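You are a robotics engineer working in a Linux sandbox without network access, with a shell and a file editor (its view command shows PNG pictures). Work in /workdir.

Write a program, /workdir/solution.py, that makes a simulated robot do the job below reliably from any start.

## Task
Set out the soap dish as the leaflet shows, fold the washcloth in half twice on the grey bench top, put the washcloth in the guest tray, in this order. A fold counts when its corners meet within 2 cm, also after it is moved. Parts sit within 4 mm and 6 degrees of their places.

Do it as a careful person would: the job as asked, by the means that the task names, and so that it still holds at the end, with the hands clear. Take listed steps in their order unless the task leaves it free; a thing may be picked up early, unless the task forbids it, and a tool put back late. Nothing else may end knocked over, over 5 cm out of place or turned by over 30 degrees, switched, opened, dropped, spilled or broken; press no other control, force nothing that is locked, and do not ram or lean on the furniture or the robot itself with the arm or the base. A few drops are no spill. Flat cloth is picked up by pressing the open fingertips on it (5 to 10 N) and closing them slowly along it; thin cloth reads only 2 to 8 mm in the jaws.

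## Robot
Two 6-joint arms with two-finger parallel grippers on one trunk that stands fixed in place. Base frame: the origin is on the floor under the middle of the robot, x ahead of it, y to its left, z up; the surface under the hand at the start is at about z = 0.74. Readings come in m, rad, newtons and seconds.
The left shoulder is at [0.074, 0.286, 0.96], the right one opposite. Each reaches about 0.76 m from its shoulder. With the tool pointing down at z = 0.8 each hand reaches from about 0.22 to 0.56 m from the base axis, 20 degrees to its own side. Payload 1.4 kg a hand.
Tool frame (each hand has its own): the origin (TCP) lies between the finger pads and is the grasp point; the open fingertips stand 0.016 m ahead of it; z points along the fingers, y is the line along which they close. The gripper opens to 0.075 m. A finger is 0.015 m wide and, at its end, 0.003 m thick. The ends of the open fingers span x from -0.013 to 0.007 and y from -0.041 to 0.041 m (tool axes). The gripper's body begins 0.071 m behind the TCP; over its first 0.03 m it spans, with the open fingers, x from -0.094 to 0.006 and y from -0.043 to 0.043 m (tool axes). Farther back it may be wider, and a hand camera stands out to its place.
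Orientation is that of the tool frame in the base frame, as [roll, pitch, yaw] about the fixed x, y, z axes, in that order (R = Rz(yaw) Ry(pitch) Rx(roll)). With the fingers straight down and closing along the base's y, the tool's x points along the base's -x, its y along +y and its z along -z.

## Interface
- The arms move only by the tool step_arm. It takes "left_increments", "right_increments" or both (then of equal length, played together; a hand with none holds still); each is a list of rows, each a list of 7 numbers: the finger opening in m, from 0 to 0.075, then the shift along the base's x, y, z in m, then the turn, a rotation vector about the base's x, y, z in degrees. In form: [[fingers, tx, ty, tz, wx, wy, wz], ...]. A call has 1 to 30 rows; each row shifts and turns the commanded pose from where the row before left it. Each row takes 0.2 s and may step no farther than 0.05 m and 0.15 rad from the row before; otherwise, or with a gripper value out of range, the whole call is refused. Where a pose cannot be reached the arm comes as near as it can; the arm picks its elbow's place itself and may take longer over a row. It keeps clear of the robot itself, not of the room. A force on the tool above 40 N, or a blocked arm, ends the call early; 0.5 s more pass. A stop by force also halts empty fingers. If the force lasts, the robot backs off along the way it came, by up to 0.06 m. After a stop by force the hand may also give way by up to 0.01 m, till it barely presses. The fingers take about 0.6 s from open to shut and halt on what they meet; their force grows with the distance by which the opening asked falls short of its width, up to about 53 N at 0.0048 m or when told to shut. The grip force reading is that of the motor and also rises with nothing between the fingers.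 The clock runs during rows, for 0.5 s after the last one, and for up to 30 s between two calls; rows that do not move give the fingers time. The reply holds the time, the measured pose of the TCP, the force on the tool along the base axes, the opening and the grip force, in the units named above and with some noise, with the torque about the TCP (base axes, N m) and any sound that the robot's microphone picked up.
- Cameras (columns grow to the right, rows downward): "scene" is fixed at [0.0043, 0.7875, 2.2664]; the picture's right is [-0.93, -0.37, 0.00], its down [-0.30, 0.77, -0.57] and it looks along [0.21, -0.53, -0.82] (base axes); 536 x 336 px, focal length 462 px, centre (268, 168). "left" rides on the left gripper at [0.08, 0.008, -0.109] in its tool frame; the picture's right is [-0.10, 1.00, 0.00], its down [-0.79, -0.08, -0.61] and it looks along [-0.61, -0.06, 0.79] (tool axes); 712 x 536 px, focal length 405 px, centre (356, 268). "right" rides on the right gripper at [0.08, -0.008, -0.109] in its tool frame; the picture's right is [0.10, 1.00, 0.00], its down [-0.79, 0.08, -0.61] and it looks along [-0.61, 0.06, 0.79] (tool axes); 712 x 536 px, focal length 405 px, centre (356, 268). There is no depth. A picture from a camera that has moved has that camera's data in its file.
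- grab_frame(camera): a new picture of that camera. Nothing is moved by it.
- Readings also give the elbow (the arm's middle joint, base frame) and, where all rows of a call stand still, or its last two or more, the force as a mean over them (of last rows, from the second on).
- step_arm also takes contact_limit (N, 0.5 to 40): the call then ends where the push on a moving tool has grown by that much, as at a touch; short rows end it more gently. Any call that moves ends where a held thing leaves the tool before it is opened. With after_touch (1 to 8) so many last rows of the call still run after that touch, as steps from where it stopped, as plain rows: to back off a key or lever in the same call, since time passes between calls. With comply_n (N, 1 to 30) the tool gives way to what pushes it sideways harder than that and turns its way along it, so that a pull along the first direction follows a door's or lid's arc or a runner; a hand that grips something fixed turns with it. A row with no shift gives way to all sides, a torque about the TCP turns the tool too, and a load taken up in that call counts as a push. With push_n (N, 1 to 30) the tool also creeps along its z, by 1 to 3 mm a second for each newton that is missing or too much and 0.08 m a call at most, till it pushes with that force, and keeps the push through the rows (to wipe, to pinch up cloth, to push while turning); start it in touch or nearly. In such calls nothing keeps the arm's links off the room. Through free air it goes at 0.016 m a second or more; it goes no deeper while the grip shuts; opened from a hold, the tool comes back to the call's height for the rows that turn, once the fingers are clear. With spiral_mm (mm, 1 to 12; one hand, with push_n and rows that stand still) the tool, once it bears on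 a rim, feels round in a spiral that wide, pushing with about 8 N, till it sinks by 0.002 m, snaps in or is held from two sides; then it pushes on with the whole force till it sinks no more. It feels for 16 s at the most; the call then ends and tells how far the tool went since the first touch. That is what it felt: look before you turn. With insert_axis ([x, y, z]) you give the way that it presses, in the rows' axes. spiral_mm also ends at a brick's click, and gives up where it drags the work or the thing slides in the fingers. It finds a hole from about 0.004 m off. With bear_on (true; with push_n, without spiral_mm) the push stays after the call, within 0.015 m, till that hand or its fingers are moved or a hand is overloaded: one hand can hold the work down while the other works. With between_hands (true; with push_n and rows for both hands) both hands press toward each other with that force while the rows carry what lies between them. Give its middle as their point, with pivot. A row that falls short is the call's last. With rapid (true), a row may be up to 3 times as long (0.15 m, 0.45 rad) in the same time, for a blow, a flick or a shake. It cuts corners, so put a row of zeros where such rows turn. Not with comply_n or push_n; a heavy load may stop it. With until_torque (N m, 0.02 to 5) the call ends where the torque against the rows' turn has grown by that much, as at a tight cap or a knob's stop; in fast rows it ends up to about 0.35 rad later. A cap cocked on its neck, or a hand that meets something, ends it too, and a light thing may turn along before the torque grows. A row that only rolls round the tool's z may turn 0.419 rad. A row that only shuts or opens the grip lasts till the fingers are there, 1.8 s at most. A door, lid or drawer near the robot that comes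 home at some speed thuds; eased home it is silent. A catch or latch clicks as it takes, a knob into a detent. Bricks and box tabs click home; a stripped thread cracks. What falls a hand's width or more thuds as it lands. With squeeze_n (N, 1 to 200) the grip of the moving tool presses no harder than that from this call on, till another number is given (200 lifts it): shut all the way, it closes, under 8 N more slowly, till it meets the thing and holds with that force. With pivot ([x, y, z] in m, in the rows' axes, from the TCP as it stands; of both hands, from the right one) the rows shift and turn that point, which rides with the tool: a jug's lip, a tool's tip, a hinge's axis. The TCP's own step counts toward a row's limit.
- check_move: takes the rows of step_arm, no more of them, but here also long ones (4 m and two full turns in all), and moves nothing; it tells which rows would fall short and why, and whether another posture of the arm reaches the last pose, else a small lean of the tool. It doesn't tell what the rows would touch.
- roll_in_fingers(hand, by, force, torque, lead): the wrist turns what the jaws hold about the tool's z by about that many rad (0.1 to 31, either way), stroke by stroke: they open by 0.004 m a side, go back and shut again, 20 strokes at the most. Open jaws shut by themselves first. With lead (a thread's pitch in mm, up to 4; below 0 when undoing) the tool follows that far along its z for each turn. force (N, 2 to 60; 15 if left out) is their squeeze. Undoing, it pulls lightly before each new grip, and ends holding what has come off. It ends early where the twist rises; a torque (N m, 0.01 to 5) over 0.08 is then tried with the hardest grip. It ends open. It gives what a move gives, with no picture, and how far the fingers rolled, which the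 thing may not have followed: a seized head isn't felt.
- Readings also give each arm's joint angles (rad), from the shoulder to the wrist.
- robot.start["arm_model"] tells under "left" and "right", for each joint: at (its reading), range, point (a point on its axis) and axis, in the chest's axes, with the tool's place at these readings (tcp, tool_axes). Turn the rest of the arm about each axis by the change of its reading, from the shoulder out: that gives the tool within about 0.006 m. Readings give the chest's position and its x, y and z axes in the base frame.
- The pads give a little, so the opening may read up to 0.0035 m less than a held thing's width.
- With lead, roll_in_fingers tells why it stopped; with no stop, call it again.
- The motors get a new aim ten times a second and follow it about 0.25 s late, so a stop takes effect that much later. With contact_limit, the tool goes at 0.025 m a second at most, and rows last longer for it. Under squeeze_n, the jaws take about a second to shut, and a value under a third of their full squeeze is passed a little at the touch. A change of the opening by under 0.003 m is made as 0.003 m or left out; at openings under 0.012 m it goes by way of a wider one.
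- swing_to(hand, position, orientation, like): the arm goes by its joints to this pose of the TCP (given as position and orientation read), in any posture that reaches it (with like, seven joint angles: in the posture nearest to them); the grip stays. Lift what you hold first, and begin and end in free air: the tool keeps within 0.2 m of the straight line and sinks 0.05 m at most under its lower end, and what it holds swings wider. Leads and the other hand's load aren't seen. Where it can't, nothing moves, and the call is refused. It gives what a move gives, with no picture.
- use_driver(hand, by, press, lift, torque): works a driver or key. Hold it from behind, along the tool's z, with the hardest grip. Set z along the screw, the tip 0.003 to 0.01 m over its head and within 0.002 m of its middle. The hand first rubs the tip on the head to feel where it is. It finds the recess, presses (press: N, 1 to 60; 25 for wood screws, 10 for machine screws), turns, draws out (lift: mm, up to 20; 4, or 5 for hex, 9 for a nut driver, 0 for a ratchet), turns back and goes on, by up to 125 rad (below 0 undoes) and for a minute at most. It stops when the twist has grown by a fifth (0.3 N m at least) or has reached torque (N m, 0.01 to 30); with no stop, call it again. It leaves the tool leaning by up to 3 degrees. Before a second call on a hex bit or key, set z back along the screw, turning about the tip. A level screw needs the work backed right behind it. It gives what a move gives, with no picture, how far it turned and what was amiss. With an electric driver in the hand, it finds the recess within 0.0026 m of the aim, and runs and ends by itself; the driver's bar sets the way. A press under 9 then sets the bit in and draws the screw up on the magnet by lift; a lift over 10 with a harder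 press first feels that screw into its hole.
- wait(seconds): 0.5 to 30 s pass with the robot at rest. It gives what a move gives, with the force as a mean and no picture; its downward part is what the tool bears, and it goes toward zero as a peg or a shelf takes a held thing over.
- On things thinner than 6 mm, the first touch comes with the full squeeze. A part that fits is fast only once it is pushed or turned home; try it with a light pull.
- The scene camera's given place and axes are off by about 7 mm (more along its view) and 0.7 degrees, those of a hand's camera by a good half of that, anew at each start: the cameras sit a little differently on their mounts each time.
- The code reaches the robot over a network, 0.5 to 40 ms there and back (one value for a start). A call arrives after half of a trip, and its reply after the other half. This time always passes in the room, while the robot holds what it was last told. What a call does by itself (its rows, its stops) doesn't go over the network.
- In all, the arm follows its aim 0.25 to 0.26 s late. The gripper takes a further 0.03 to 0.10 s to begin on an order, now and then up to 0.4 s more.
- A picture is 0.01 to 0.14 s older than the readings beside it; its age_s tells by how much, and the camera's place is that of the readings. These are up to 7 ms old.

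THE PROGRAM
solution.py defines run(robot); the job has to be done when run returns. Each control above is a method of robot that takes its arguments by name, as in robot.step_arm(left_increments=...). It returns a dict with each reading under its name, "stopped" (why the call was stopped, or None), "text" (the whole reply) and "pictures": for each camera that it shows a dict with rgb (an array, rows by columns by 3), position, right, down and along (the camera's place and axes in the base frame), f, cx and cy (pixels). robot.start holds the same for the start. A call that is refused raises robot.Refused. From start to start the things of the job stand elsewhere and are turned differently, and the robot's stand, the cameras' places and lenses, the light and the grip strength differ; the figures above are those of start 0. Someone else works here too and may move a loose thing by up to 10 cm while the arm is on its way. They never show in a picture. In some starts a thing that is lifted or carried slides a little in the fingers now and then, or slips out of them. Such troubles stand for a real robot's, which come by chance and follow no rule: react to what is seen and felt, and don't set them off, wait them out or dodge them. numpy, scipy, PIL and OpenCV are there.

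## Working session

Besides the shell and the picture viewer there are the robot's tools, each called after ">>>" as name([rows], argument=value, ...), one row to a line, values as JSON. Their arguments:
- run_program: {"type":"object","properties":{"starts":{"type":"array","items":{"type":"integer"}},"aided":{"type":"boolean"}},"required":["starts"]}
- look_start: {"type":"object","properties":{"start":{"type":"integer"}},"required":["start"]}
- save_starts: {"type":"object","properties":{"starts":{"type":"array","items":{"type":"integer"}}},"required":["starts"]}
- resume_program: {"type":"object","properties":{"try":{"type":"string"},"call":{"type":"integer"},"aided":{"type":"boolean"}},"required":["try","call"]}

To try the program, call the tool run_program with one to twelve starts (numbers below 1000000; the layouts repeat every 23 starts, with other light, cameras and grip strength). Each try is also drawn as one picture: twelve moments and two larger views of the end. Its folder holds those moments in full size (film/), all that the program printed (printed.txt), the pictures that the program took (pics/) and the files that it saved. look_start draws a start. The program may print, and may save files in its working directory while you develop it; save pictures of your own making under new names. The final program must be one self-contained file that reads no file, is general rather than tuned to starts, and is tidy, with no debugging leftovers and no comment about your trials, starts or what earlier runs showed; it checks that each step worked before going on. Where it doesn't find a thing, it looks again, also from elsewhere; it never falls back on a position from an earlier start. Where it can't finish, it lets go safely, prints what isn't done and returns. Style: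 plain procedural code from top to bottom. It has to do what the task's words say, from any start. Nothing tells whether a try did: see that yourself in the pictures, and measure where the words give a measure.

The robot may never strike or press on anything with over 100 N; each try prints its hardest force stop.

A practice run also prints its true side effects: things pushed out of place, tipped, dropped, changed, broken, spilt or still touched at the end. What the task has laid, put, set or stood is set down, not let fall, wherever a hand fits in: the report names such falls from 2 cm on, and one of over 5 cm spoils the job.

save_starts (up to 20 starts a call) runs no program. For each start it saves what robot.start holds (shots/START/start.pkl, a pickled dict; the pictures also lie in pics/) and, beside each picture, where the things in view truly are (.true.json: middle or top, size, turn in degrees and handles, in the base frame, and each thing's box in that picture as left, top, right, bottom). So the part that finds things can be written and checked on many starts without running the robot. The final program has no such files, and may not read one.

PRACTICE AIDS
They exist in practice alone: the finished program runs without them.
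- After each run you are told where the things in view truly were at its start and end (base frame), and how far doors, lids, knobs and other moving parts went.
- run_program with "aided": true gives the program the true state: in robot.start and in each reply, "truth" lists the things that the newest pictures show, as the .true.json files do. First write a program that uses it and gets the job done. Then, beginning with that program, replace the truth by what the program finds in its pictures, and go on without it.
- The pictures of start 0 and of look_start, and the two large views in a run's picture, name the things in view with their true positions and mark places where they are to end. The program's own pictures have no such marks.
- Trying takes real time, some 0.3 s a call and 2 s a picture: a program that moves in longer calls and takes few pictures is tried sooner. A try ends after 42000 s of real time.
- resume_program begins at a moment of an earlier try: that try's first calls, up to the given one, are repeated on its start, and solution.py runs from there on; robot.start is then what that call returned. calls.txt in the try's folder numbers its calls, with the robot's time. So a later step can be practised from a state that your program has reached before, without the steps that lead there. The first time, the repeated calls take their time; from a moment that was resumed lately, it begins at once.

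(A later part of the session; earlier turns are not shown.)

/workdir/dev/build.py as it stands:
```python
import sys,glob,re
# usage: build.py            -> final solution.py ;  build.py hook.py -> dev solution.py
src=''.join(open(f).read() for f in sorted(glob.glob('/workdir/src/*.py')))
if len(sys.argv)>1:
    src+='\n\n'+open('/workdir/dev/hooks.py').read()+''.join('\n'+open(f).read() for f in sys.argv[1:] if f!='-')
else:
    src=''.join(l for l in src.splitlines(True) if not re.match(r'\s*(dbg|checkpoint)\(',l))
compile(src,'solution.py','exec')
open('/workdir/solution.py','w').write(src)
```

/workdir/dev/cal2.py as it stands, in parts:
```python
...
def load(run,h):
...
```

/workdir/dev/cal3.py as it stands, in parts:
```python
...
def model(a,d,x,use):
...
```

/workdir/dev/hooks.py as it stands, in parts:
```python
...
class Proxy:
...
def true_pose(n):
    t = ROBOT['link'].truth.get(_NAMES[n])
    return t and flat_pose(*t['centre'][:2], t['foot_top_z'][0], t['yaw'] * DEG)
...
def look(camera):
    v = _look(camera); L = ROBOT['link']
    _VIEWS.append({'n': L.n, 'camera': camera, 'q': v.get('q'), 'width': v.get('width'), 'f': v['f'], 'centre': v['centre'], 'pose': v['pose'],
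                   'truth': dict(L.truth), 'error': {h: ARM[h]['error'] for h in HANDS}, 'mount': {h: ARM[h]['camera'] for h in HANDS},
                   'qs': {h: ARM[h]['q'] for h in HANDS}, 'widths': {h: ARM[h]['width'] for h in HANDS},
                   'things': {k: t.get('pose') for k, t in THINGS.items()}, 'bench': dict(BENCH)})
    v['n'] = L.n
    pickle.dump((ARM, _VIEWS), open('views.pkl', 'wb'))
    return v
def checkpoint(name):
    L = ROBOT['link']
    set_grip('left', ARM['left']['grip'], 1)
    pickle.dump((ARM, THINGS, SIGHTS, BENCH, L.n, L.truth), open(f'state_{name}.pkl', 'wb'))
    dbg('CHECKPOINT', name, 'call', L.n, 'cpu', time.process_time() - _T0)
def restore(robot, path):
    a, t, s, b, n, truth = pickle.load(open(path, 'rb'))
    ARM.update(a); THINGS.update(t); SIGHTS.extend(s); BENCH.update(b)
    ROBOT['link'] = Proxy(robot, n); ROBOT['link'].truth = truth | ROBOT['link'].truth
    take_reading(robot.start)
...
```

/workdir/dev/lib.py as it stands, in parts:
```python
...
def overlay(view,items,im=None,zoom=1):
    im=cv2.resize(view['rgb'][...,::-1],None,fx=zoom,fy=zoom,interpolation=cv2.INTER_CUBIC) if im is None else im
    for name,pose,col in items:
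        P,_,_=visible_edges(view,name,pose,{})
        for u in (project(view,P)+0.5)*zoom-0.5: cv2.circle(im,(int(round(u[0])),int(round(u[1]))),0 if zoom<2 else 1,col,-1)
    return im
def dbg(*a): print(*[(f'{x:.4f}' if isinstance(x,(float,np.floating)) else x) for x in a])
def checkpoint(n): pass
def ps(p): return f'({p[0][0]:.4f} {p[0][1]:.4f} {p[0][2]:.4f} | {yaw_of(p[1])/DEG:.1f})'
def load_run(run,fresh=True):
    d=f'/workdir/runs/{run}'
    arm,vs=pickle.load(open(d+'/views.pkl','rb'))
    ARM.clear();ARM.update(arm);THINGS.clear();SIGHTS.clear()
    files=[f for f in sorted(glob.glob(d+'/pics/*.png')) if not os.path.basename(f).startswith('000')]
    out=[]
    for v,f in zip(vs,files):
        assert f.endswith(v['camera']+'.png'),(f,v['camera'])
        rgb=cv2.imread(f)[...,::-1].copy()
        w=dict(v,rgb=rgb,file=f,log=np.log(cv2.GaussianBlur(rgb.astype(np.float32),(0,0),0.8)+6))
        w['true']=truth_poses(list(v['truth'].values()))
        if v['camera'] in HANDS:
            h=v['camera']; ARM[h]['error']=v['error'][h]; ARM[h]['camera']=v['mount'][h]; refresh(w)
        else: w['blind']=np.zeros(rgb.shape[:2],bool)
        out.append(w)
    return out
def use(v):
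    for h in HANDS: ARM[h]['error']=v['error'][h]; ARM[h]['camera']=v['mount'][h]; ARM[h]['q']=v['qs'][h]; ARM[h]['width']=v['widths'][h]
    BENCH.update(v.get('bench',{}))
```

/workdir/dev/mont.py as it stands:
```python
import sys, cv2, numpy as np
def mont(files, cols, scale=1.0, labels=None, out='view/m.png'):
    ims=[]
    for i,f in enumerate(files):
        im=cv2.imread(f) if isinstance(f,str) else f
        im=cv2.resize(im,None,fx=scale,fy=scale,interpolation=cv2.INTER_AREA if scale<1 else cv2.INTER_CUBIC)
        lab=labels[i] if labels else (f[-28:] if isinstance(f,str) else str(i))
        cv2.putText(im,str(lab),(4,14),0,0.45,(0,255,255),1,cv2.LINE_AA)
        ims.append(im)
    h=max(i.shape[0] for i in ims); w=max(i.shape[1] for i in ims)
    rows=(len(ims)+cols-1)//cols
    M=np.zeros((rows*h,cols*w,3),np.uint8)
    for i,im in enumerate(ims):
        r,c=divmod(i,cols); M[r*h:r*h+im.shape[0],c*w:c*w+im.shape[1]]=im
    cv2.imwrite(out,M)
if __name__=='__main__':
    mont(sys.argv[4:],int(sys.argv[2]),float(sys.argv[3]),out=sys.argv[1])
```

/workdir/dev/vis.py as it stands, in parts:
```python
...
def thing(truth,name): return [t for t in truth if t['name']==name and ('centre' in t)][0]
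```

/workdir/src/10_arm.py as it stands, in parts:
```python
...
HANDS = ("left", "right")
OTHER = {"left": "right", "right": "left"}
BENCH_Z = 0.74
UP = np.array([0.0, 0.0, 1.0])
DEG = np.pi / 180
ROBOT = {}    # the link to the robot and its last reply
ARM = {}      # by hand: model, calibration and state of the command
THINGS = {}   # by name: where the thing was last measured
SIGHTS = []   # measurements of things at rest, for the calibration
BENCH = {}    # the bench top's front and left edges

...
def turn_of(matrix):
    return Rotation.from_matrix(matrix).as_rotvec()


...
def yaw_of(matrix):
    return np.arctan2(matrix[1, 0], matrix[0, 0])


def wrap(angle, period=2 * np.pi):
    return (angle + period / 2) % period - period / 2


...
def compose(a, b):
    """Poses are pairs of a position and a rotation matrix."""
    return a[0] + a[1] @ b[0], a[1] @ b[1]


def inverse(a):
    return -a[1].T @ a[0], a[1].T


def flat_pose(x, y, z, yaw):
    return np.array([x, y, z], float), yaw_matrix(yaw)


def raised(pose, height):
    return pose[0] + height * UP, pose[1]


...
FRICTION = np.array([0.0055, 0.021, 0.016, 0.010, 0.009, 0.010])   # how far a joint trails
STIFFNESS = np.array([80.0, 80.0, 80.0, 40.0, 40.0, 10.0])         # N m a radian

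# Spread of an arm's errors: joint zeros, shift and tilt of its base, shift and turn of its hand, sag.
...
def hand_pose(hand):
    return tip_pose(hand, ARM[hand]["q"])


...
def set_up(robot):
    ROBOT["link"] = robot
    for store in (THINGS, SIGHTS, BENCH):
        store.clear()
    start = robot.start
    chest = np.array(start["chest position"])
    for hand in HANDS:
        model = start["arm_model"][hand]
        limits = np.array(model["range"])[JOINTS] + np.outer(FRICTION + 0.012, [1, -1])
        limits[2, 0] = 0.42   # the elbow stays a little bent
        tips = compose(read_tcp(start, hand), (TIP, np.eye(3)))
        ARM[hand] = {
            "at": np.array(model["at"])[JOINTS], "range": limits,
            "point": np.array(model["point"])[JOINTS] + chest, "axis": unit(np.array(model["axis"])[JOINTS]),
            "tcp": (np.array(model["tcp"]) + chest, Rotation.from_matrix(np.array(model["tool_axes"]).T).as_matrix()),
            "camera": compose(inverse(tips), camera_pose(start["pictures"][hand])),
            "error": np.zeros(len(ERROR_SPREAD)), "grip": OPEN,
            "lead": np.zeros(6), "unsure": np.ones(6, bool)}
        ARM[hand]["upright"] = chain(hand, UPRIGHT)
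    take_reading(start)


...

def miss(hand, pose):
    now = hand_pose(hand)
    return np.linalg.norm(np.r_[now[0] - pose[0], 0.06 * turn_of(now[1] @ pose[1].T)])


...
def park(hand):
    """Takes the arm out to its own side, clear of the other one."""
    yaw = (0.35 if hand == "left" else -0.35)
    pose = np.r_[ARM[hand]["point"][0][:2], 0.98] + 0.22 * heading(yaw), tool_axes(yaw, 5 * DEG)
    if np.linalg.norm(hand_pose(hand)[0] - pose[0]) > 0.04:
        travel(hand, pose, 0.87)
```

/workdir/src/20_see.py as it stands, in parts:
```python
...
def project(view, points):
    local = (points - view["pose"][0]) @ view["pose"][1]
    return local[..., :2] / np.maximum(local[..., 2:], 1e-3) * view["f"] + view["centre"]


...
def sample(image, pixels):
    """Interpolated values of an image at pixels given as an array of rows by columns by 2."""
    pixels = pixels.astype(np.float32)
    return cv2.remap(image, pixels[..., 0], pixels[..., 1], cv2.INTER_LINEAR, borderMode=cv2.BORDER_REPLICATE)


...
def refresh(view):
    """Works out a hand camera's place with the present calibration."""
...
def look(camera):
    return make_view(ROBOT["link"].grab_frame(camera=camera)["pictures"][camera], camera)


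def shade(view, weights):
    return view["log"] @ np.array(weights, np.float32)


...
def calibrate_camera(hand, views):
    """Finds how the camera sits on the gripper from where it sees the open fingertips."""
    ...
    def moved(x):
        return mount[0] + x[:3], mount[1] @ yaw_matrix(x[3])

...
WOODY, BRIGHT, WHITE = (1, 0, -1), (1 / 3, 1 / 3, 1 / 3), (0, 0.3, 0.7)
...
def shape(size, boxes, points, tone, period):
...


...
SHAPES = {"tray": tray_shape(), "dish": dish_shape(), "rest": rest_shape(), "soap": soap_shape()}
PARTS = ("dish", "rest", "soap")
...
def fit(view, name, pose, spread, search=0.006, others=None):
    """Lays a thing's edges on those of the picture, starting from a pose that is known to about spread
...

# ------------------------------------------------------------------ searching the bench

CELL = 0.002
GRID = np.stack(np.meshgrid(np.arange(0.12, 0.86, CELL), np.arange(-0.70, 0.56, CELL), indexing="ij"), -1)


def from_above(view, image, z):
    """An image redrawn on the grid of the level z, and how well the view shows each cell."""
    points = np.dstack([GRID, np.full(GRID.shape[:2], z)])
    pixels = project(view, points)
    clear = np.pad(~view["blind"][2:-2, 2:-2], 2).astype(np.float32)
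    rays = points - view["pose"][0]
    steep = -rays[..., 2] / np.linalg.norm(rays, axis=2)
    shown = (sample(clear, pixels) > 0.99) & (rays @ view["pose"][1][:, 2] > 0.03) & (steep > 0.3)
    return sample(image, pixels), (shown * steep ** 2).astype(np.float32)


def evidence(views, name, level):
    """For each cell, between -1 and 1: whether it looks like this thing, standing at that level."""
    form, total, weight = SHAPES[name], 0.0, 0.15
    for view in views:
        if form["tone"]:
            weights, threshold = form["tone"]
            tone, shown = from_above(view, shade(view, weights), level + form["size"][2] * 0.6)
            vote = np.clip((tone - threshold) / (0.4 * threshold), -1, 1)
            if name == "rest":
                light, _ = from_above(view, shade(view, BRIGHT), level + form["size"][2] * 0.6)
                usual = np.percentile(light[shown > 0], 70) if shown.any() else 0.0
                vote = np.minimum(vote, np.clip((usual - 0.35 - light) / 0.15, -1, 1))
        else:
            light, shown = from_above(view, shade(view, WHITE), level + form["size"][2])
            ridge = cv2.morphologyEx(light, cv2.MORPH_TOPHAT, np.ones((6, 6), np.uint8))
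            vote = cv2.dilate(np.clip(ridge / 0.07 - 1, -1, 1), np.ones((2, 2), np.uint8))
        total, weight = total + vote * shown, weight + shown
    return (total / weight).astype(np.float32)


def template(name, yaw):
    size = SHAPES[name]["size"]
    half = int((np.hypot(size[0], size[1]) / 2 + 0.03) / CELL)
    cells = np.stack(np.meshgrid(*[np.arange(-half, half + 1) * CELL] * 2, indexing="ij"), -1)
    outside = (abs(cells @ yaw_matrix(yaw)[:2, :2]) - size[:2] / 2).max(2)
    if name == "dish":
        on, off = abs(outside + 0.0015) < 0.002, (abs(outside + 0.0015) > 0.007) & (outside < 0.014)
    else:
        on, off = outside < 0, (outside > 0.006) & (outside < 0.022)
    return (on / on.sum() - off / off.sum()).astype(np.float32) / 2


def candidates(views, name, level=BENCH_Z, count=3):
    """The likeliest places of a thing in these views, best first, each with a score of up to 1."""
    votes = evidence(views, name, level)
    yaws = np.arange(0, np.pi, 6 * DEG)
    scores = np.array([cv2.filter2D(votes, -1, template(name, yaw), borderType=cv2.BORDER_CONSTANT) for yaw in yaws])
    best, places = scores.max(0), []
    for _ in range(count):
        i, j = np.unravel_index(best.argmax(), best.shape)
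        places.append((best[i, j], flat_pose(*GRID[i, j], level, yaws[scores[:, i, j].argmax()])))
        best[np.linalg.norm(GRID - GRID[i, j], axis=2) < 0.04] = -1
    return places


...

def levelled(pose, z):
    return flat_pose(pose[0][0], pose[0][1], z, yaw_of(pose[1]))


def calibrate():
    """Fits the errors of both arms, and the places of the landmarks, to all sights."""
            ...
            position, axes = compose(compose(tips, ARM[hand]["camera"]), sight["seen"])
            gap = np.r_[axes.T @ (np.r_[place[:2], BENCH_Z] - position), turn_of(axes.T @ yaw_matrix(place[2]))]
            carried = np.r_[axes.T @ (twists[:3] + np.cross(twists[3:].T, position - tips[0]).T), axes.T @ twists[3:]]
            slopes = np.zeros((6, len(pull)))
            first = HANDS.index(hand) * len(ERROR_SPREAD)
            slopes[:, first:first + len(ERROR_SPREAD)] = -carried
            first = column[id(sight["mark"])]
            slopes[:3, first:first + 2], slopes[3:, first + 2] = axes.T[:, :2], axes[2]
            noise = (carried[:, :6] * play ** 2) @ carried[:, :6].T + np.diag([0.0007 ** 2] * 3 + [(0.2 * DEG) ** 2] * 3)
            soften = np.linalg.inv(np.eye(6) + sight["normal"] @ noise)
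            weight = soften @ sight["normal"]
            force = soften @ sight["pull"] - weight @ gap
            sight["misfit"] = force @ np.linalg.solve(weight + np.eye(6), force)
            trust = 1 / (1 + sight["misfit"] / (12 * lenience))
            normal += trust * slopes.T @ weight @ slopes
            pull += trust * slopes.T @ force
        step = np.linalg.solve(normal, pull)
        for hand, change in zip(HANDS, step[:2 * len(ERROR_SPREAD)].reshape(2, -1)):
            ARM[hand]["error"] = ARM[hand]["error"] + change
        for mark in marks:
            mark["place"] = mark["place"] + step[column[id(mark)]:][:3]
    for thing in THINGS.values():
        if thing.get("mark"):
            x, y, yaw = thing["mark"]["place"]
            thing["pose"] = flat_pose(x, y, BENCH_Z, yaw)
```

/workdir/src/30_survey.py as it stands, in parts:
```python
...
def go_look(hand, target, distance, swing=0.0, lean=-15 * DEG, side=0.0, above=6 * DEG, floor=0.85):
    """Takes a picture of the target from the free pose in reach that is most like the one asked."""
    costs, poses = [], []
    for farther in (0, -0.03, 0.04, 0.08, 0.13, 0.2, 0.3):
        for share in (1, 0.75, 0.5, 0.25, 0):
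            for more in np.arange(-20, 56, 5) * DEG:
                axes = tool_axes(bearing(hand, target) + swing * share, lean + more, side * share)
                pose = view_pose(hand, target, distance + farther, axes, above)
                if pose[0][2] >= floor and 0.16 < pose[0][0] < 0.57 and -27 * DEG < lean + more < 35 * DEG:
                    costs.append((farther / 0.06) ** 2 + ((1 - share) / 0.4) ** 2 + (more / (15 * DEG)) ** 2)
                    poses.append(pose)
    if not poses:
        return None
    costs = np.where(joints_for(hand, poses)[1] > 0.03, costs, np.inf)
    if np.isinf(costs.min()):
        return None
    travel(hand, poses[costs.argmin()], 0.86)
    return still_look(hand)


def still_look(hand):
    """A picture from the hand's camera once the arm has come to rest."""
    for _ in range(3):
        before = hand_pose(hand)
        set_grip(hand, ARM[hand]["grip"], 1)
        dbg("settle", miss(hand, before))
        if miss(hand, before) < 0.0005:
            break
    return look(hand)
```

```bash
cd /workdir; python3 - <<'EOF'
s=open('src/20_see.py').read()
a=s.index("# ------------------------------------------------------------------ searching the bench")
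b=s.index("def template(name, yaw):")
s=s[:a]+'''# ------------------------------------------------------------------ searching the bench

CELL = 0.002


def grid_over(low, high, cell=CELL):
    return np.stack(np.meshgrid(*(np.arange(a, b, cell) for a, b in zip(low, high)), indexing="ij"), -1)


GRID = grid_over((0.12, -0.70), (0.86, 0.56))


def from_above(view, image, z, grid=GRID):
    """An image redrawn on a grid at the level z, and how well the view shows each cell."""
    points = np.dstack([grid, np.full(grid.shape[:2], z)])
    pixels = project(view, points)
    clear = np.pad(~view["blind"][2:-2, 2:-2], 2).astype(np.float32)
    rays = points - view["pose"][0]
    steep = -rays[..., 2] / np.linalg.norm(rays, axis=2)
    shown = (sample(clear, pixels) > 0.99) & (rays @ view["pose"][1][:, 2] > 0.03) & (steep > 0.3)
    return sample(image, pixels), (shown * steep ** 2).astype(np.float32)


def evidence(views, name, level, grid):
    """For each cell, between -1 and 1: whether it looks like this thing, standing at that level."""
    form, total, weight = SHAPES[name], 0.0, 0.15
    for view in views:
        if form["tone"]:
            weights, threshold = form["tone"]
            tone, shown = from_above(view, shade(view, weights), level + form["size"][2] * 0.6, grid)
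            vote = np.clip((tone - threshold) / (0.4 * threshold), -1, 1)
            if name == "rest":
                light, _ = from_above(view, shade(view, BRIGHT), level + form["size"][2] * 0.6, grid)
                usual = np.percentile(light[shown > 0], 70) if shown.any() else 0.0
                vote = np.minimum(vote, np.clip((usual - 0.35 - light) / 0.15, -1, 1))
        else:
            light, shown = from_above(view, shade(view, WHITE), level + form["size"][2], grid)
            ridge = cv2.morphologyEx(light, cv2.MORPH_TOPHAT, np.ones((6, 6), np.uint8))
            vote = cv2.dilate(np.clip(ridge / 0.07 - 1, -1, 1), np.ones((2, 2), np.uint8))
        total, weight = total + vote * shown, weight + shown
    return (total / weight).astype(np.float32)


'''+s[b:]
a=s.index("def candidates(")
b=s.index("def levelled(")
s=s[:a]+'''def candidates(views, name, count, middle=(0.47, -0.05), radius=0.5, level=BENCH_Z):
    """The likeliest poses of a thing within radius of middle, best first."""
    span = radius + SHAPES[name]["size"][:2].max()
    grid = grid_over(np.maximum(np.array(middle[:2]) - span, GRID[0, 0]),
                     np.minimum(np.array(middle[:2]) + span, GRID[-1, -1]))
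    votes = evidence(views, name, level, grid)
    yaws = np.arange(0, np.pi, 6 * DEG)
    scores = np.array([cv2.filter2D(votes, -1, template(name, yaw), borderType=cv2.BORDER_CONSTANT) for yaw in yaws])
    best, poses = np.where(np.linalg.norm(grid - middle[:2], axis=2) < radius, scores.max(0), -1), []
    while len(poses) < count and best.max() > 0.12:
        i, j = np.unravel_index(best.argmax(), best.shape)
        poses.append(flat_pose(*grid[i, j], level, yaws[scores[:, i, j].argmax()]))
        dbg("candidate", name, best[i, j], ps(poses[-1])) if radius > 0.2 else 0
        best[np.linalg.norm(grid - grid[i, j], axis=2) < 0.04] = -1
    return poses


# ------------------------------------------------------------------ calibration

def is_calibrated(hand):
    return sum(sight["hand"] == hand for sight in SIGHTS) >= 4


def note_sight(view, name, found):
    """Keeps a measurement of a thing that lies on the bench; it is one landmark until it is moved."""
    pose, mark = found["pose"], MARKS.get(name)
    place = np.r_[pose[0][:2], yaw_of(pose[1])]
    limit = 0.018 if is_calibrated(view["camera"]) else 0.07
    if not mark or np.linalg.norm(np.r_[place[:2] - mark["place"][:2], 0.15 * wrap(place[2] - mark["place"][2])]) > limit:
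        dbg("new mark", name, place, mark and mark["place"])
        mark = MARKS[name] = {"place": place}
    SIGHTS.append({"hand": view["camera"], "q": view["q"], "mark": mark, "normal": found["normal"],
                   "pull": found["pull"], "seen": compose(inverse(view["pose"]), pose),
                   "depth": 0.002 if name == "tray" else 0.008})
    calibrate()


'''+s[b:]
s=s.replace('''            noise = (carried[:, :6] * play ** 2) @ carried[:, :6].T + np.diag([0.0007 ** 2] * 3 + [(0.2 * DEG) ** 2] * 3)
''','''            depth = np.r_[sight["seen"][0] @ sight["seen"][1], 0, 0, 0] * sight["depth"]
            noise = ((carried[:, :6] * play ** 2) @ carried[:, :6].T + np.outer(depth, depth)
                     + np.diag([0.0007 ** 2] * 3 + [(0.2 * DEG) ** 2] * 3))
''')
s=s.replace('''    for thing in THINGS.values():
        if thing.get("mark"):
            x, y, yaw = thing["mark"]["place"]
            thing["pose"] = flat_pose(x, y, BENCH_Z, yaw)
''','''    for name, mark in MARKS.items():
        THINGS[name] = flat_pose(*mark["place"][:2], BENCH_Z, mark["place"][2])
''')
open('src/20_see.py','w').write(s)
s=open('src/10_arm.py').read()
s=s.replace('''SIGHTS = []   # measurements of things at rest, for the calibration
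''','''MARKS = {}    # by name: the things that haven't been moved since, as landmarks
SIGHTS = []   # measurements of landmarks, for the calibration
''').replace("(THINGS, SIGHTS, BENCH)","(THINGS, MARKS, SIGHTS, BENCH)")
s=s.replace('''STIFFNESS = np.array([80.0, 80.0, 80.0, 40.0, 40.0, 10.0])         # N m a radian
''','')
s=s.replace('''def raised(pose, height):''','''def apart(a, b, lever=0.06):
    """The distance of two poses, with their turn counted at this lever."""
    return np.linalg.norm(np.r_[a[0] - b[0], lever * turn_of(a[1] @ b[1].T)])


def raised(pose, height):''')
s=s.replace('''def miss(hand, pose):
    now = hand_pose(hand)
    return np.linalg.norm(np.r_[now[0] - pose[0], 0.06 * turn_of(now[1] @ pose[1].T)])
''','''def miss(hand, pose):
    return apart(hand_pose(hand), pose)
''')
open('src/10_arm.py','w').write(s)
s=open('dev/hooks.py').read()
s=s.replace("{k: t.get('pose') for k, t in THINGS.items()}","dict(THINGS)").replace("(ARM, THINGS, SIGHTS, BENCH, L.n, L.truth)","(ARM, THINGS, MARKS, SIGHTS, BENCH, L.n, L.truth)")
s=s.replace("a, t, s, b, n, truth =","a, t, m, s, b, n, truth =").replace("THINGS.update(t);","THINGS.update(t); MARKS.update(m);")
open('dev/hooks.py','w').write(s)
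s=open('dev/lib.py').read()
s=s.replace("THINGS.clear();","THINGS.clear();MARKS.clear();")
open('dev/lib.py','w').write(s)
s=open('src/30_survey.py').read()
s=s.replace('''        dbg("settle", miss(hand, before))
''','')
s=s.replace('''    """Takes a picture of the target from the free pose in reach that is most like the one asked."""
''','''    """Takes a picture of the target from the free pose in reach that is most like the one asked."""
    park(OTHER[hand])
''')
s+='''

def nearest_hand(point):
    return min(HANDS, key=lambda hand: np.linalg.norm((point - ARM[hand]["point"][0])[:2]))


def turned_like(pose, model):
    """The pose or its half turn, whichever is more like the model."""
    return pose if pose[1][:, 0] @ model[1][:, 0] > 0 else compose(pose, flat_pose(0, 0, 0, np.pi))


def measure(view, name, guess, radius=0.05):
    """Measures a thing that stands upright within radius of the guess; None if it doesn't show there."""
    if view is None:
        return None
    sure = is_calibrated(view["camera"])
    spread = np.r_[0.01, 0.01, 0.004, DEG, DEG, 5 * DEG] * (1 if sure else [2, 2, 4, 4, 4, 1])
    starts = [guess] + [turned_like(pose, guess) for pose in candidates([view], name, 2, guess[0], radius, guess[0][2])]
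    if name == "tray" and name not in THINGS:
        starts += [compose(pose, flat_pose(0, 0, 0, np.pi)) for pose in starts]
    search = (0.008 if sure else 0.02) if name == "tray" else 0.005
    others = {other: pose for other, pose in THINGS.items() if other not in (name, "tray")
              and np.linalg.norm(pose[0] - guess[0]) > 0.04}
    fits = [fit(view, name, start, spread, search, others) for start in starts]
    fits = [f for f in fits if f and f["count"] > (150 if name == "tray" else 30)]
    best = max(fits, key=lambda f: f["share"], default=None)
    dbg("measure", name, view["camera"], [round(f["share"], 2) for f in fits], best and (best["count"], ps(best["pose"])))
    return best if best and best["share"] > 0.5 else None


def sight(hand, name, guess, distance, *angles, **options):
    """Goes to look at a thing on the bench, and notes it if it is there."""
    view = go_look(hand, guess[0] + 0.01 * UP, distance, *angles, **options)
    found = measure(view, name, guess, 0.07)
    if found:
        note_sight(view, name, found)
    return found and view


def overview(hand, shift=0.0):
    """Pictures of this hand's half of the work place."""
    side = 1 if hand == "left" else -1
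    views = [go_look(hand, np.array([x, side * y, BENCH_Z]), distance, swing * side + shift, lean, above=14 * DEG, floor=0.89)
             for x, y, distance, swing, lean in ((0.27, 0.15, 0.33, -0.3, -0.4), (0.50, 0.26, 0.43, 0.0, 0.0),
                                                 (0.55, 0.0, 0.45, 0.2, 0.1))]
    return [view for view in views if view]


def confirm(name, guess):
    """Whether the thing stands at the guess, in two pictures from different sides."""
    hand = "right" if name == "tray" else nearest_hand(guess[0])
    distance, floor = (0.32, 0.85) if name == "tray" else (0.23, 0.82)
    known = THINGS.pop(name, None), MARKS.pop(name, None), len(SIGHTS)
    if known[1] and apart(known[0], guess) < 0.01:
        THINGS[name], MARKS[name] = known[:2]
    if sight(hand, name, guess, distance, -20 * DEG, floor=floor):
        mark = MARKS[name]
        for swing in (40 * DEG, -55 * DEG):
            if sight(hand, name, THINGS[name], distance, swing, floor=floor) and MARKS[name] is mark:
                return True
    del SIGHTS[known[2]:]
    THINGS.pop(name, None)
    MARKS.pop(name, None)
    return False


def find(name, views=()):
    """Looks for a thing on the bench: where it was, in these views, then in new ones from elsewhere."""
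    if name in THINGS and confirm(name, levelled(THINGS[name], BENCH_Z)):
        return True
    for shift in (None, 0.0, 0.6, -0.6):
        if shift is not None:
            views = overview("left", shift) + overview("right", shift) + [look("scene")]
        for guess in candidates(views, name, 4) if views else []:
            if confirm(name, guess):
                return True
    return False


def bench_edge(views, axis, span, across):
    """Where along this axis a long straight edge of the bench top lies, between the ends of span."""
    limits = np.array([span, across] if axis == 0 else [across, span]).T
    grid, total, weight = grid_over(*limits), 0.0, 15.0
    for view in views:
        light, shown = (np.moveaxis(image, axis, 0) for image in from_above(view, view["log"], BENCH_Z, grid))
        shown = (shown[4:] > 0) & (shown[:-4] > 0)
        step = np.clip((light[4:] - light[:-4]) / 0.2, -1, 1) * shown[..., None]
        total, weight = total + abs(step.sum(1)).max(1), weight + shown.sum(1)
    score = ndimage.gaussian_filter1d(total / weight, 1.5)
    dbg("edge", axis, span[0] + (score.argmax() + 2) * CELL, score.max(), np.sort(score[abs(np.arange(len(score)) - score.argmax()) > 8])[-1])
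    return span[0] + (score.argmax() + 2) * CELL


def survey():
    """Calibrates the cameras and arms on the tray and the parts, and finds the bench top's edges."""
    views = {hand: overview(hand) for hand in HANDS}
    park("right")
    scene = look("scene")
    for hand in HANDS:
        calibrate_camera(hand, views[hand])
    if not find("tray", [refresh(view) for view in views["left"] + views["right"]] + [scene]):
        return False
    for hand, stands in (("right", ((0.30, 45, 10, 12), (0.26, 0, 10, -15), (0.28, -50, 0, 0), (0.33, -40, -25, 12))),
                         ("left", ((0.42, 0, -20, 0), (0.36, 25, -10, 12), (0.34, -35, -10, -12), (0.28, -10, 0, 0)))):
        for distance, *angles in stands:
            view = sight(hand, "tray", THINGS["tray"], distance, *np.array(angles) * DEG, floor=0.88 if hand == "left" else 0.85)
            views[hand] += [view] if view else []
    for hand in HANDS:
        calibrate_camera(hand, views[hand])
    calibrate()
    views = views["left"] + views["right"]
    for name in PARTS:
        if not find(name, [refresh(view) for view in views] + [scene]):
            return False
    for hand in HANDS:
        for name in PARTS:
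            if hand != nearest_hand(THINGS[name][0]):
                sight(hand, name, THINGS[name], 0.25, floor=0.85)
    views = [refresh(view) for view in views]
    BENCH["front"] = bench_edge(views, 0, (0.13, 0.38), (-0.45, 0.2))
    BENCH["left"] = bench_edge(views, 1, (0.16, 0.52), (BENCH["front"] + 0.02, 0.75))
    BENCH["taken"] = coloured(views)
    return True


def coloured(views):
    """The cells of the grid that all views agree are not the bench top's grey."""
    total, weight = 0.0, 0.01
    for view in views:
        tint, shown = from_above(view, view["log"] - view["log"].mean(2, keepdims=True), BENCH_Z + 0.005)
        total, weight = total + shown * (np.linalg.norm(tint, axis=2) > 0.16), weight + shown
    return total / weight > 0.6
'''
open('src/30_survey.py','w').write(s)
EOF
cat > dev/e2.py <<'EOF'
def report():
    dbg('misfit',np.array([s['misfit'] for s in SIGHTS]).round(1))
    for h in HANDS: e=ARM[h]['error'];dbg(h,(e[:6]/DEG).round(1),(e[6:9]*1000).round(1),(e[9:11]/DEG).round(1),(e[11:14]*1000).round(1),(e[14:17]/DEG).round(1),e[17:])
    if true_pose('tray'):
        fix=compose(THINGS['tray'],inverse(true_pose('tray')))
        for n in THINGS:
            if true_pose(n):
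                g=compose(fix,true_pose(n)); print(n,((THINGS[n][0]-g[0])*1000).round(1),round(wrap(yaw_of(THINGS[n][1])-yaw_of(g[1]),np.pi)/DEG,1),end=' ')
        b=ROBOT['link'].truth['grey bench top top']['top']
        print('edges',round(BENCH['front']-compose(fix,flat_pose(b[0]-.34,0,0,0))[0][0],3),round(BENCH['left']-compose(fix,flat_pose(.45,b[1]+.74,0,0))[0][1],3))
def run(robot):
    set_up(Proxy(robot))
    print(survey())
    report()
    cv2.imwrite('taken.png',BENCH['taken'].astype(np.uint8)*255)
    checkpoint('survey')
EOF
python3 dev/build.py dev/e2.py
```

```text
(no output)
```

>>> run_program(starts=[0,4,15,17], aided=true)

```text
start 0: the program ran to its end; ended at 154 s after 84 calls; force stops 0; side effects: none; picture: runs/010_start0/film.png
truly, at the start (base frame, m): guest tray middle [0.485, -0.297, 0.753], turned -57.0 degrees; soap dish middle [0.413, 0.224, 0.749], turned -151.0 degrees; slatted soap rest middle [0.559, -0.079, 0.751], turned -10.0 degrees; soap bar middle [0.637, 0.025, 0.753], turned 18.0 degrees; washcloth middle [0.409, 0.01, 0.758], its own corners [[0.441, 0.012, 0.743], [0.488, -0.087, 0.743], [0.267, 0.005, 0.746], [0.412, 0.153, 0.744]], 43% lying open; grey bench top top [0.585, -0.45, 0.74], turned -90.0 degrees; guest tray top [0.453, -0.319, 0.745], turned -57.0 degrees; long peg middle [0.505, -0.517, 0.783], turned -90.0 degrees; long peg middle [0.505, -0.565, 0.783], turned -90.0 degrees; long peg middle [0.565, -0.541, 0.783], turned -90.0 degrees; long peg block middle [0.535, -0.565, 0.75], turned -90.0 degrees
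truly, at the end (base frame, m): guest tray middle [0.485, -0.297, 0.753], turned -57.0 degrees; soap dish middle [0.413, 0.224, 0.749], turned -151.0 degrees; slatted soap rest middle [0.559, -0.079, 0.751], turned -10.0 degrees; soap bar middle [0.637, 0.025, 0.753], turned 18.0 degrees; washcloth middle [0.409, 0.01, 0.758], its own corners [[0.441, 0.012, 0.743], [0.488, -0.087, 0.743], [0.267, 0.005, 0.746], [0.412, 0.153, 0.744]], 43% lying open; guest tray top [0.453, -0.319, 0.745], turned -57.0 degrees; guest tray leaflet middle [0.806, -0.238, 0.873], turned -94.0 degrees
True
tray [0. 0. 0.] 0.0 dish [-9.3  8.5  0. ] 0.7 rest [0.2 4.5 0. ] 0.3 soap [-1.9  5.5  0. ] -0.0 edges -0.108 0.017

start 4: the program ran to its end; ended at 169 s after 90 calls; force stops 0; side effects: none; picture: runs/010_start4/film.png
truly, at the start (base frame, m): guest tray middle [0.5, -0.292, 0.753], turned 78.0 degrees; soap dish middle [0.566, -0.043, 0.749], turned 47.0 degrees; slatted soap rest middle [0.664, 0.23, 0.751], turned -94.0 degrees; soap bar middle [0.306, 0.276, 0.753], turned -106.0 degrees; washcloth middle [0.392, 0.045, 0.757], its own corners [[0.406, 0.042, 0.743], [0.469, -0.05, 0.743], [0.249, 0.06, 0.747], [0.407, 0.176, 0.744]], 44% lying open; grey bench top top [0.585, -0.4, 0.74], turned -90.0 degrees; guest tray top [0.538, -0.3, 0.745], turned 78.0 degrees; long peg middle [0.505, -0.467, 0.783], turned -90.0 degrees
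truly, at the end (base frame, m): guest tray middle [0.5, -0.292, 0.753], turned 78.0 degrees; soap dish middle [0.566, -0.043, 0.749], turned 47.0 degrees; slatted soap rest middle [0.664, 0.23, 0.751], turned -94.0 degrees; soap bar middle [0.306, 0.276, 0.753], turned -106.0 degrees; washcloth middle [0.392, 0.045, 0.757], its own corners [[0.406, 0.042, 0.743], [0.469, -0.05, 0.743], [0.249, 0.06, 0.747], [0.407, 0.176, 0.744]], 44% lying open; guest tray top [0.538, -0.3, 0.745], turned 78.0 degrees
True
tray [0. 0. 0.] 0.0 dish [5.4 3.7 0. ] -0.4 rest [10.9 19.1  0. ] 0.3 soap [-3.8  5.3  0. ] -0.2 edges -0.011 0.015

start 15: the program ran to its end; ended at 141 s after 82 calls; force stops 0; side effects: none; picture: runs/010_start15/film.png
truly, at the start (base frame, m): guest tray middle [0.509, -0.336, 0.753], turned 106.0 degrees; soap dish middle [0.381, 0.151, 0.749], turned -165.0 degrees; slatted soap rest middle [0.695, 0.081, 0.751], turned 3.0 degrees; soap bar middle [0.51, 0.141, 0.753], turned -103.0 degrees; washcloth middle [0.409, -0.04, 0.758], its own corners [[0.441, -0.038, 0.743], [0.488, -0.137, 0.743], [0.267, -0.045, 0.746], [0.412, 0.103, 0.744]], 43% lying open; grey bench top top [0.585, -0.5, 0.74], turned -90.0 degrees; guest tray top [0.547, -0.325, 0.745], turned 106.0 degrees; long peg middle [0.505, -0.567, 0.783], turned -90.0 degrees
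truly, at the end (base frame, m): guest tray middle [0.509, -0.336, 0.753], turned 106.0 degrees; soap dish middle [0.381, 0.151, 0.749], turned -165.0 degrees; slatted soap rest middle [0.695, 0.081, 0.751], turned 3.0 degrees; soap bar middle [0.51, 0.141, 0.753], turned -103.0 degrees; washcloth middle [0.409, -0.04, 0.758], its own corners [[0.441, -0.038, 0.743], [0.488, -0.137, 0.743], [0.267, -0.045, 0.746], [0.412, 0.103, 0.744]], 43% lying open; grey bench top top [0.585, -0.5, 0.74], turned -90.0 degrees; guest tray top [0.547, -0.325, 0.745], turned 106.0 degrees; guest tray leaflet middle [0.793, -0.179, 0.873], turned -91.0 degrees
True
tray [0. 0. 0.] 0.0 dish [1.7 7.5 0. ] 0.2 rest [10.6  3.6  0. ] -0.8 soap [2.4 5.8 0. ] -0.7 edges -0.103 0.015

start 17: the program ran to its end; ended at 318 s after 160 calls; force stops 0; side effects: none; picture: runs/010_start17/film.png
truly, at the start (base frame, m): guest tray middle [0.492, -0.37, 0.753], turned -91.0 degrees; soap dish middle [0.441, 0.167, 0.749], turned -65.0 degrees; slatted soap rest middle [0.622, -0.036, 0.751], turned -60.0 degrees; soap bar middle [0.541, 0.142, 0.753], turned -120.0 degrees; washcloth middle [0.468, -0.07, 0.758], its own corners [[0.478, -0.07, 0.743], [0.556, -0.155, 0.743], [0.337, -0.07, 0.743], [0.469, 0.077, 0.744]], 41% lying open; grey bench top top [0.635, -0.5, 0.74], turned -90.0 degrees; guest tray top [0.453, -0.369, 0.745], turned -91.0 degrees; long peg middle [0.555, -0.567, 0.783], turned -90.0 degrees
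truly, at the end (base frame, m): guest tray middle [0.492, -0.37, 0.753], turned -91.0 degrees; soap dish middle [0.441, 0.167, 0.749], turned -65.0 degrees; slatted soap rest middle [0.622, -0.036, 0.751], turned -60.0 degrees; soap bar middle [0.541, 0.142, 0.753], turned -120.0 degrees; washcloth middle [0.468, -0.07, 0.758], its own corners [[0.478, -0.07, 0.743], [0.556, -0.155, 0.743], [0.337, -0.07, 0.743], [0.469, 0.077, 0.744]], 41% lying open; grey bench top top [0.635, -0.5, 0.74], turned -90.0 degrees
True
tray [0. 0. 0.] 0.0 dish [-1.2  7.9  0. ] -0.2 rest [6.8 5.1 0. ] 0.1 soap [2.3 7.3 0. ] -0.2 edges -0.01 0.016
```

```bash
cd /workdir; ls runs; cat runs/010_start4/dbg.txt | cut -c1-200
```

```text
002_start1
004_start0
005_start5
005_start9
006_start5
007_start5
008_start10
009_start0
009_start14
009_start6
010_start0
010_start15
010_start17
010_start4
[23] candidate tray 0.5075 (0.5040 -0.2860 0.7400 | 78.0)
[23] candidate tray 0.4478 (0.5440 -0.2960 0.7400 | 78.0)
[23] candidate tray 0.4227 (0.4640 -0.2780 0.7400 | 78.0)
[23] candidate tray 0.3741 (0.5320 -0.2560 0.7400 | 102.0)
[26] measure tray right [np.float64(0.83), np.float64(0.82), np.float64(0.19), np.float64(0.35), np.float64(0.45), np.float64(0.27)] (416, '(0.5105 -0.2931 0.7402 | 77.8)')
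[26] new mark tray [ 0.5105 -0.2931  1.358 ] None
[29] measure tray right [np.float64(0.86), np.float64(0.86), np.float64(0.41)] (459, '(0.4874 -0.2880 0.7403 | 77.9)')
[32] measure tray right [np.float64(0.78), np.float64(0.77), np.float64(0.32)] (458, '(0.4890 -0.2896 0.7419 | 77.2)')
[35] measure tray right [np.float64(0.81), np.float64(0.82), np.float64(0.3)] (440, '(0.4904 -0.2878 0.7428 | 78.4)')
[38] measure tray right [np.float64(0.88), np.float64(0.88), np.float64(0.4)] (435, '(0.4843 -0.2907 0.7392 | 78.4)')
[41] measure tray right [np.float64(0.82), np.float64(0.82), np.float64(0.37)] (416, '(0.4824 -0.2903 0.7400 | 78.5)')
[46] measure tray left [np.float64(0.28), np.float64(0.23), np.float64(0.73)] (432, '(0.4988 -0.3136 0.7555 | 78.4)')
[49] measure tray left [np.float64(0.63), np.float64(0.63), np.float64(0.33)] (449, '(0.4888 -0.2885 0.7444 | 78.5)')
[52] measure tray left [np.float64(0.59), np.float64(0.59), np.float64(0.28)] (450, '(0.4887 -0.2903 0.7418 | 79.3)')
[56] measure tray left [np.float64(0.61), np.float64(0.63), np.float64(0.35)] (491, '(0.4869 -0.2919 0.7376 | 78.4)')
[56] candidate dish 0.4550 (0.5540 -0.0410 0.7400 | 48.0)
[56] candidate dish 0.3995 (0.2040 0.2810 0.7400 | 90.0)
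[56] candidate dish 0.3236 (0.4500 -0.4890 0.7400 | 90.0)
[56] candidate dish 0.3049 (0.2100 0.0210 0.7400 | 90.0)
[61] measure dish right [np.float64(0.53), np.float64(0.85), np.float64(0.16)] (107, '(0.5642 -0.0338 0.7484 | 46.9)')
[61] new mark dish [ 0.5642 -0.0338  0.8192] None
[64] measure dish right [np.float64(0.88), np.float64(0.84), np.float64(0.26)] (107, '(0.5634 -0.0371 0.7436 | 46.9)')
[64] candidate rest 0.6965 (0.6520 0.2400 0.7400 | 84.0)
[64] candidate rest 0.4660 (0.6000 -0.3760 0.7400 | 78.0)
[64] candidate rest 0.3682 (0.6160 -0.2280 0.7400 | 156.0)
[64] candidate rest 0.3372 (0.3580 -0.3320 0.7400 | 84.0)
[68] measure rest left [np.float64(0.24), np.float64(0.57), np.float64(0.22)] (138, '(0.6577 0.2296 0.7336 | 86.0)')
[68] new mark rest [0.6577 0.2296 1.5018] None
[72] measure rest left [np.float64(0.7), np.float64(0.69), np.float64(0.33)] (131, '(0.6557 0.2348 0.7400 | 86.3)')
[72] candidate soap 0.7657 (0.2980 0.2860 0.7400 | 66.0)
[72] candidate soap 0.2657 (0.2800 0.2500 0.7400 | 60.0)
[72] candidate soap 0.2409 (0.8020 0.0060 0.7400 | 72.0)
[72] candidate soap 0.1998 (0.3380 0.4060 0.7400 | 84.0)
[75] measure soap left [np.float64(0.14), np.float64(0.7), np.float64(0.07)] (50, '(0.2882 0.2812 0.7474 | 73.8)')
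[75] new mark soap [0.2882 0.2812 1.2888] None
[78] measure soap left [np.float64(0.76), np.float64(0.72), np.float64(0.1)] (50, '(0.2886 0.2765 0.7412 | 74.0)')
[81] measure dish left [np.float64(0.45), np.float64(0.66), np.float64(0.24)] (95, '(0.5534 -0.0404 0.7424 | 46.5)')
[86] measure rest right [np.float64(0.43), np.float64(0.93), np.float64(0.1)] (81, '(0.6631 0.2528 0.7400 | 86.6)')
[86] new mark rest [0.6631 0.2528 1.5111] [0.6621 0.2343 1.5001]
[89] measure soap right [np.float64(0.78), np.float64(0.84), np.float64(0.1)] (50, '(0.2889 0.2794 0.7453 | 74.0)')
[89] edge 0 0.2240 0.5072 0.2405
[89] edge 1 0.3560 0.7767 0.2321
[89] misfit [4.7 2.8 2.8 1.6 1.8 1.8 4.4 6.5 5.7 1.2 2.7 1.8 5.7 1.5 1.5 0.3 7.8 2.  3.2]
[89] left [ 0.2  0.4  0.5  1.5  1.3 -0.6] [-2.7  1.4 -1. ] [ 0.3 -0.6] [ 0.1 -0.4 -2.4] [0.3 0.6 0.3] [-0.005  -0.0009]
[89] right [-0.3  1.1  0.1  3.  -1.7 -0.7] [ 2.7 -1.4  2.2] [-0.6 -1. ] [ 0.4 -0.8  1.2] [ 0.1  0.5 -0.1] [ 0.009  -0.0015]
[90] CHECKPOINT survey call 90 cpu 14.6760
```

```bash
cd /workdir; sed -i 's/\[round(f\["share"\], 2) for f in fits\]/np.round([f["share"] for f in fits], 2)/' src/30_survey.py; grep -h edge runs/010_start*/dbg.txt; sed 's/np.float64//g' runs/010_start17/dbg.txt | cut -c1-140 | sed -n '14,70p'; ls -la --time-style=full-iso runs/010_start*/dbg.txt runs/010_start*/pics/000_left.png runs/010_start*/solution.py| cut -c30-
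```

```text
[83] edge 0 0.1520 0.3808 0.3693
[83] edge 1 0.3040 0.7264 0.2165
[81] edge 0 0.1440 0.5228 0.4928
[81] edge 1 0.2540 0.7109 0.2248
[159] edge 0 0.2760 0.5559 0.3445
[159] edge 1 0.2540 0.6937 0.2881
[89] edge 0 0.2240 0.5072 0.2405
[89] edge 1 0.3560 0.7767 0.2321
[50] measure tray left [(0.58), (0.58), (0.35)] (462, '(0.4848 -0.3703 0.7415 | -90.5)')
[53] measure tray left [(0.6), (0.61), (0.24)] (437, '(0.4840 -0.3736 0.7414 | -90.7)')
[53] candidate dish 0.3185 (0.5840 -0.4410 0.7400 | 0.0)
[53] candidate dish 0.3131 (0.4360 0.1750 0.7400 | 114.0)
[53] candidate dish 0.2761 (0.2460 -0.0510 0.7400 | 90.0)
[53] candidate dish 0.2749 (0.2440 0.0210 0.7400 | 90.0)
[57] measure dish right [(0.27), (0.26), (0.17)] (107, '(0.5830 -0.4441 0.7360 | -0.6)')
[61] measure dish left [(0.31), (0.3), (0.04)] (86, '(0.4354 0.1747 0.7332 | 114.1)')
[65] measure dish right [(0.04), (0.33), (0.35)] (89, '(0.1857 -0.0195 0.7393 | -179.6)')
[69] measure dish left [(0.13), (0.36), (0.14)] (86, '(0.2439 -0.0266 0.7400 | 88.9)')
[89] candidate dish 0.3371 (0.3980 -0.4170 0.7400 | 90.0)
[89] candidate dish 0.3214 (0.4360 0.1750 0.7400 | 114.0)
[89] candidate dish 0.3082 (0.3180 -0.3350 0.7400 | 90.0)
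[89] candidate dish 0.2777 (0.3180 -0.2950 0.7400 | 90.0)
[92] measure dish right [(0.14), (0.14), (0.19)] (103, '(0.3957 -0.4303 0.7405 | -178.5)')
[96] measure dish left [(0.33), (0.28), (0.03)] (86, '(0.4356 0.1749 0.7333 | 114.2)')
[100] measure dish right [(0.22), (0.47), (0.22)] (64, '(0.2575 -0.3417 0.7399 | 90.4)')
[103] measure dish right [(0.17), (0.3), (0.45)] (66, '(0.2568 -0.3181 0.7400 | 90.5)')
[125] candidate dish 0.3775 (0.5920 -0.4430 0.7400 | 0.0)
[125] candidate dish 0.3292 (0.4240 0.1750 0.7400 | 114.0)
[125] candidate dish 0.3170 (0.3200 -0.3290 0.7400 | 90.0)
[125] candidate dish 0.3112 (0.1420 0.1850 0.7400 | 90.0)
[128] measure dish right [(0.27), (0.28), (0.13)] (107, '(0.5930 -0.4480 0.7376 | -0.9)')
[132] measure dish left [(0.77), (0.36), (0.03)] (86, '(0.4260 0.1710 0.7344 | 114.1)')
[132] new mark dish [0.426  0.171  1.9907] None
[135] measure dish left [(0.87), (0.89), (0.12)] (87, '(0.4231 0.1718 0.7371 | 114.5)')
[135] candidate rest 0.6360 (0.6140 -0.0340 0.7400 | 120.0)
[135] candidate rest 0.3144 (0.5040 -0.4680 0.7400 | 0.0)
[135] candidate rest 0.2941 (0.3840 -0.4640 0.7400 | 168.0)
[135] candidate rest 0.2751 (0.6380 -0.0660 0.7400 | 126.0)
[139] measure rest right [(0.35), (0.82), (0.45)] (136, '(0.6224 -0.0310 0.7418 | 120.6)')
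[139] new mark rest [ 0.6224 -0.031   2.1046] None
[142] measure rest right [(0.65), (0.64), (0.35)] (136, '(0.6221 -0.0320 0.7423 | 120.2)')
[142] candidate soap 0.4617 (0.5340 0.1440 0.7400 | 54.0)
[142] candidate soap 0.2139 (0.6500 0.4060 0.7400 | 6.0)
[142] candidate soap 0.1905 (0.3360 0.3780 0.7400 | 78.0)
[142] candidate soap 0.1814 (0.3120 0.3460 0.7400 | 30.0)
[146] measure soap left [(0.76), (0.72), (0.2)] (50, '(0.5293 0.1476 0.7384 | 59.5)')
[146] new mark soap [0.5293 0.1476 1.0385] None
[149] measure soap left [(0.76), (0.8), (0.05)] (50, '(0.5298 0.1478 0.7390 | 59.9)')
[152] measure rest left [(0.14), (0.75), (0.21)] (83, '(0.6194 -0.0368 0.7325 | 120.0)')
[156] measure dish right [(0.84), (0.84), (0.23)] (107, '(0.4334 0.1727 0.7439 | 115.2)')
[159] measure soap right [(0.84), (0.84), (0.22)] (50, '(0.5346 0.1446 0.7433 | 59.9)')
[159] edge 0 0.2760 0.5559 0.3445
[159] edge 1 0.2540 0.6937 0.2881
[159] misfit [ 1.8 10.1  4.1  1.2  1.7  1.1  1.1 11.2  5.4  1.3  3.5  2.1  2.2  1.1  1.3  0.2  8.6  1.2  2.7]
[159] left [ 0.  -0.2  0.8  0.7  0.2  1.2] [-1.8  3.9  0.2] [ 0.6 -0.3] [1.9 1.4 0.4] [ 0.7 -0.2 -0.6] [ 0.0014 -0.    ]
[159] right [-0.2  0.6  0.9  1.3 -2.  -2.2] [ 1.8 -3.9  6.1] [-0.4 -0.4] [0.2 0.  0.3] [ 0.  -0.1 -0.6] [ 0.0003 -0.0007]
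[160] CHECKPOINT survey call 160 cpu 19.8403
63 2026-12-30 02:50:28.615988003 +0000 runs/010_start0/dbg.txt
20 1970-01-01 00:00:00.000000000 +0000 runs/010_start0/pics/000_left.png
85 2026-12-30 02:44:54.679777625 +0000 runs/010_start0/solution.py
48 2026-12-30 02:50:15.355943798 +0000 runs/010_start15/dbg.txt
57 1970-01-01 00:00:00.000000000 +0000 runs/010_start15/pics/000_left.png
85 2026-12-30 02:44:53.945284033 +0000 runs/010_start15/solution.py
34 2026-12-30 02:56:18.930579546 +0000 runs/010_start17/dbg.txt
68 1970-01-01 00:00:00.000000000 +0000 runs/010_start17/pics/000_left.png
85 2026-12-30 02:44:54.197068190 +0000 runs/010_start17/solution.py
13 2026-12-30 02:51:06.857452797 +0000 runs/010_start4/dbg.txt
31 1970-01-01 00:00:00.000000000 +0000 runs/010_start4/pics/000_left.png
85 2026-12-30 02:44:53.848195620 +0000 runs/010_start4/solution.py
```

```bash
cd /workdir/dev; cat > t7.py <<'EOF'
from lib import *
def mosaic(V,z=BENCH_Z):
    tot,w=0,1e-6
    for v in V:
        im,sh=from_above(v,v['rgb'].astype(np.float32),z); tot=tot+im*sh[...,None];w=w+sh[...,None]
    return np.clip(tot/w*1.3,0,255).astype(np.uint8)[::-1,::-1,::-1].copy()
def final(run):
    V=load_run(run); arm=pickle.load(open(f'/workdir/runs/{run}/views.pkl','rb'))[0]
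    ARM.update(arm); return [refresh(v) if v['camera'] in HANDS else v for v in V]
if __name__=='__main__':
    ims=[]
    V=final('010_start0'); ims+=[mosaic([v]) for v in V[:6]]
    V=load_run('010_start17'); v=[v for v in V if v['n']==61][0]
    use(v)
    f=fit(v,'dish',flat_pose(0.4360,0.1750,0.74,114*DEG),np.r_[0.01,0.01,0.004,DEG,DEG,5*DEG],0.005)
    ims.append(overlay(v,[('dish',f['pose'],(0,255,0))])[:370,40:670])
    V=final('010_start17'); ims.append(mosaic(V[:6]))
    e=evidence([v for v in V[:18]],'dish',BENCH_Z,GRID); ims.append(cv2.cvtColor(((e+1)*127).astype(np.uint8)[::-1,::-1],cv2.COLOR_GRAY2BGR))
    mont(ims,3,1,None,'/workdir/view/m.png')
EOF
python3 t7.py
```

```text
(no output)
```

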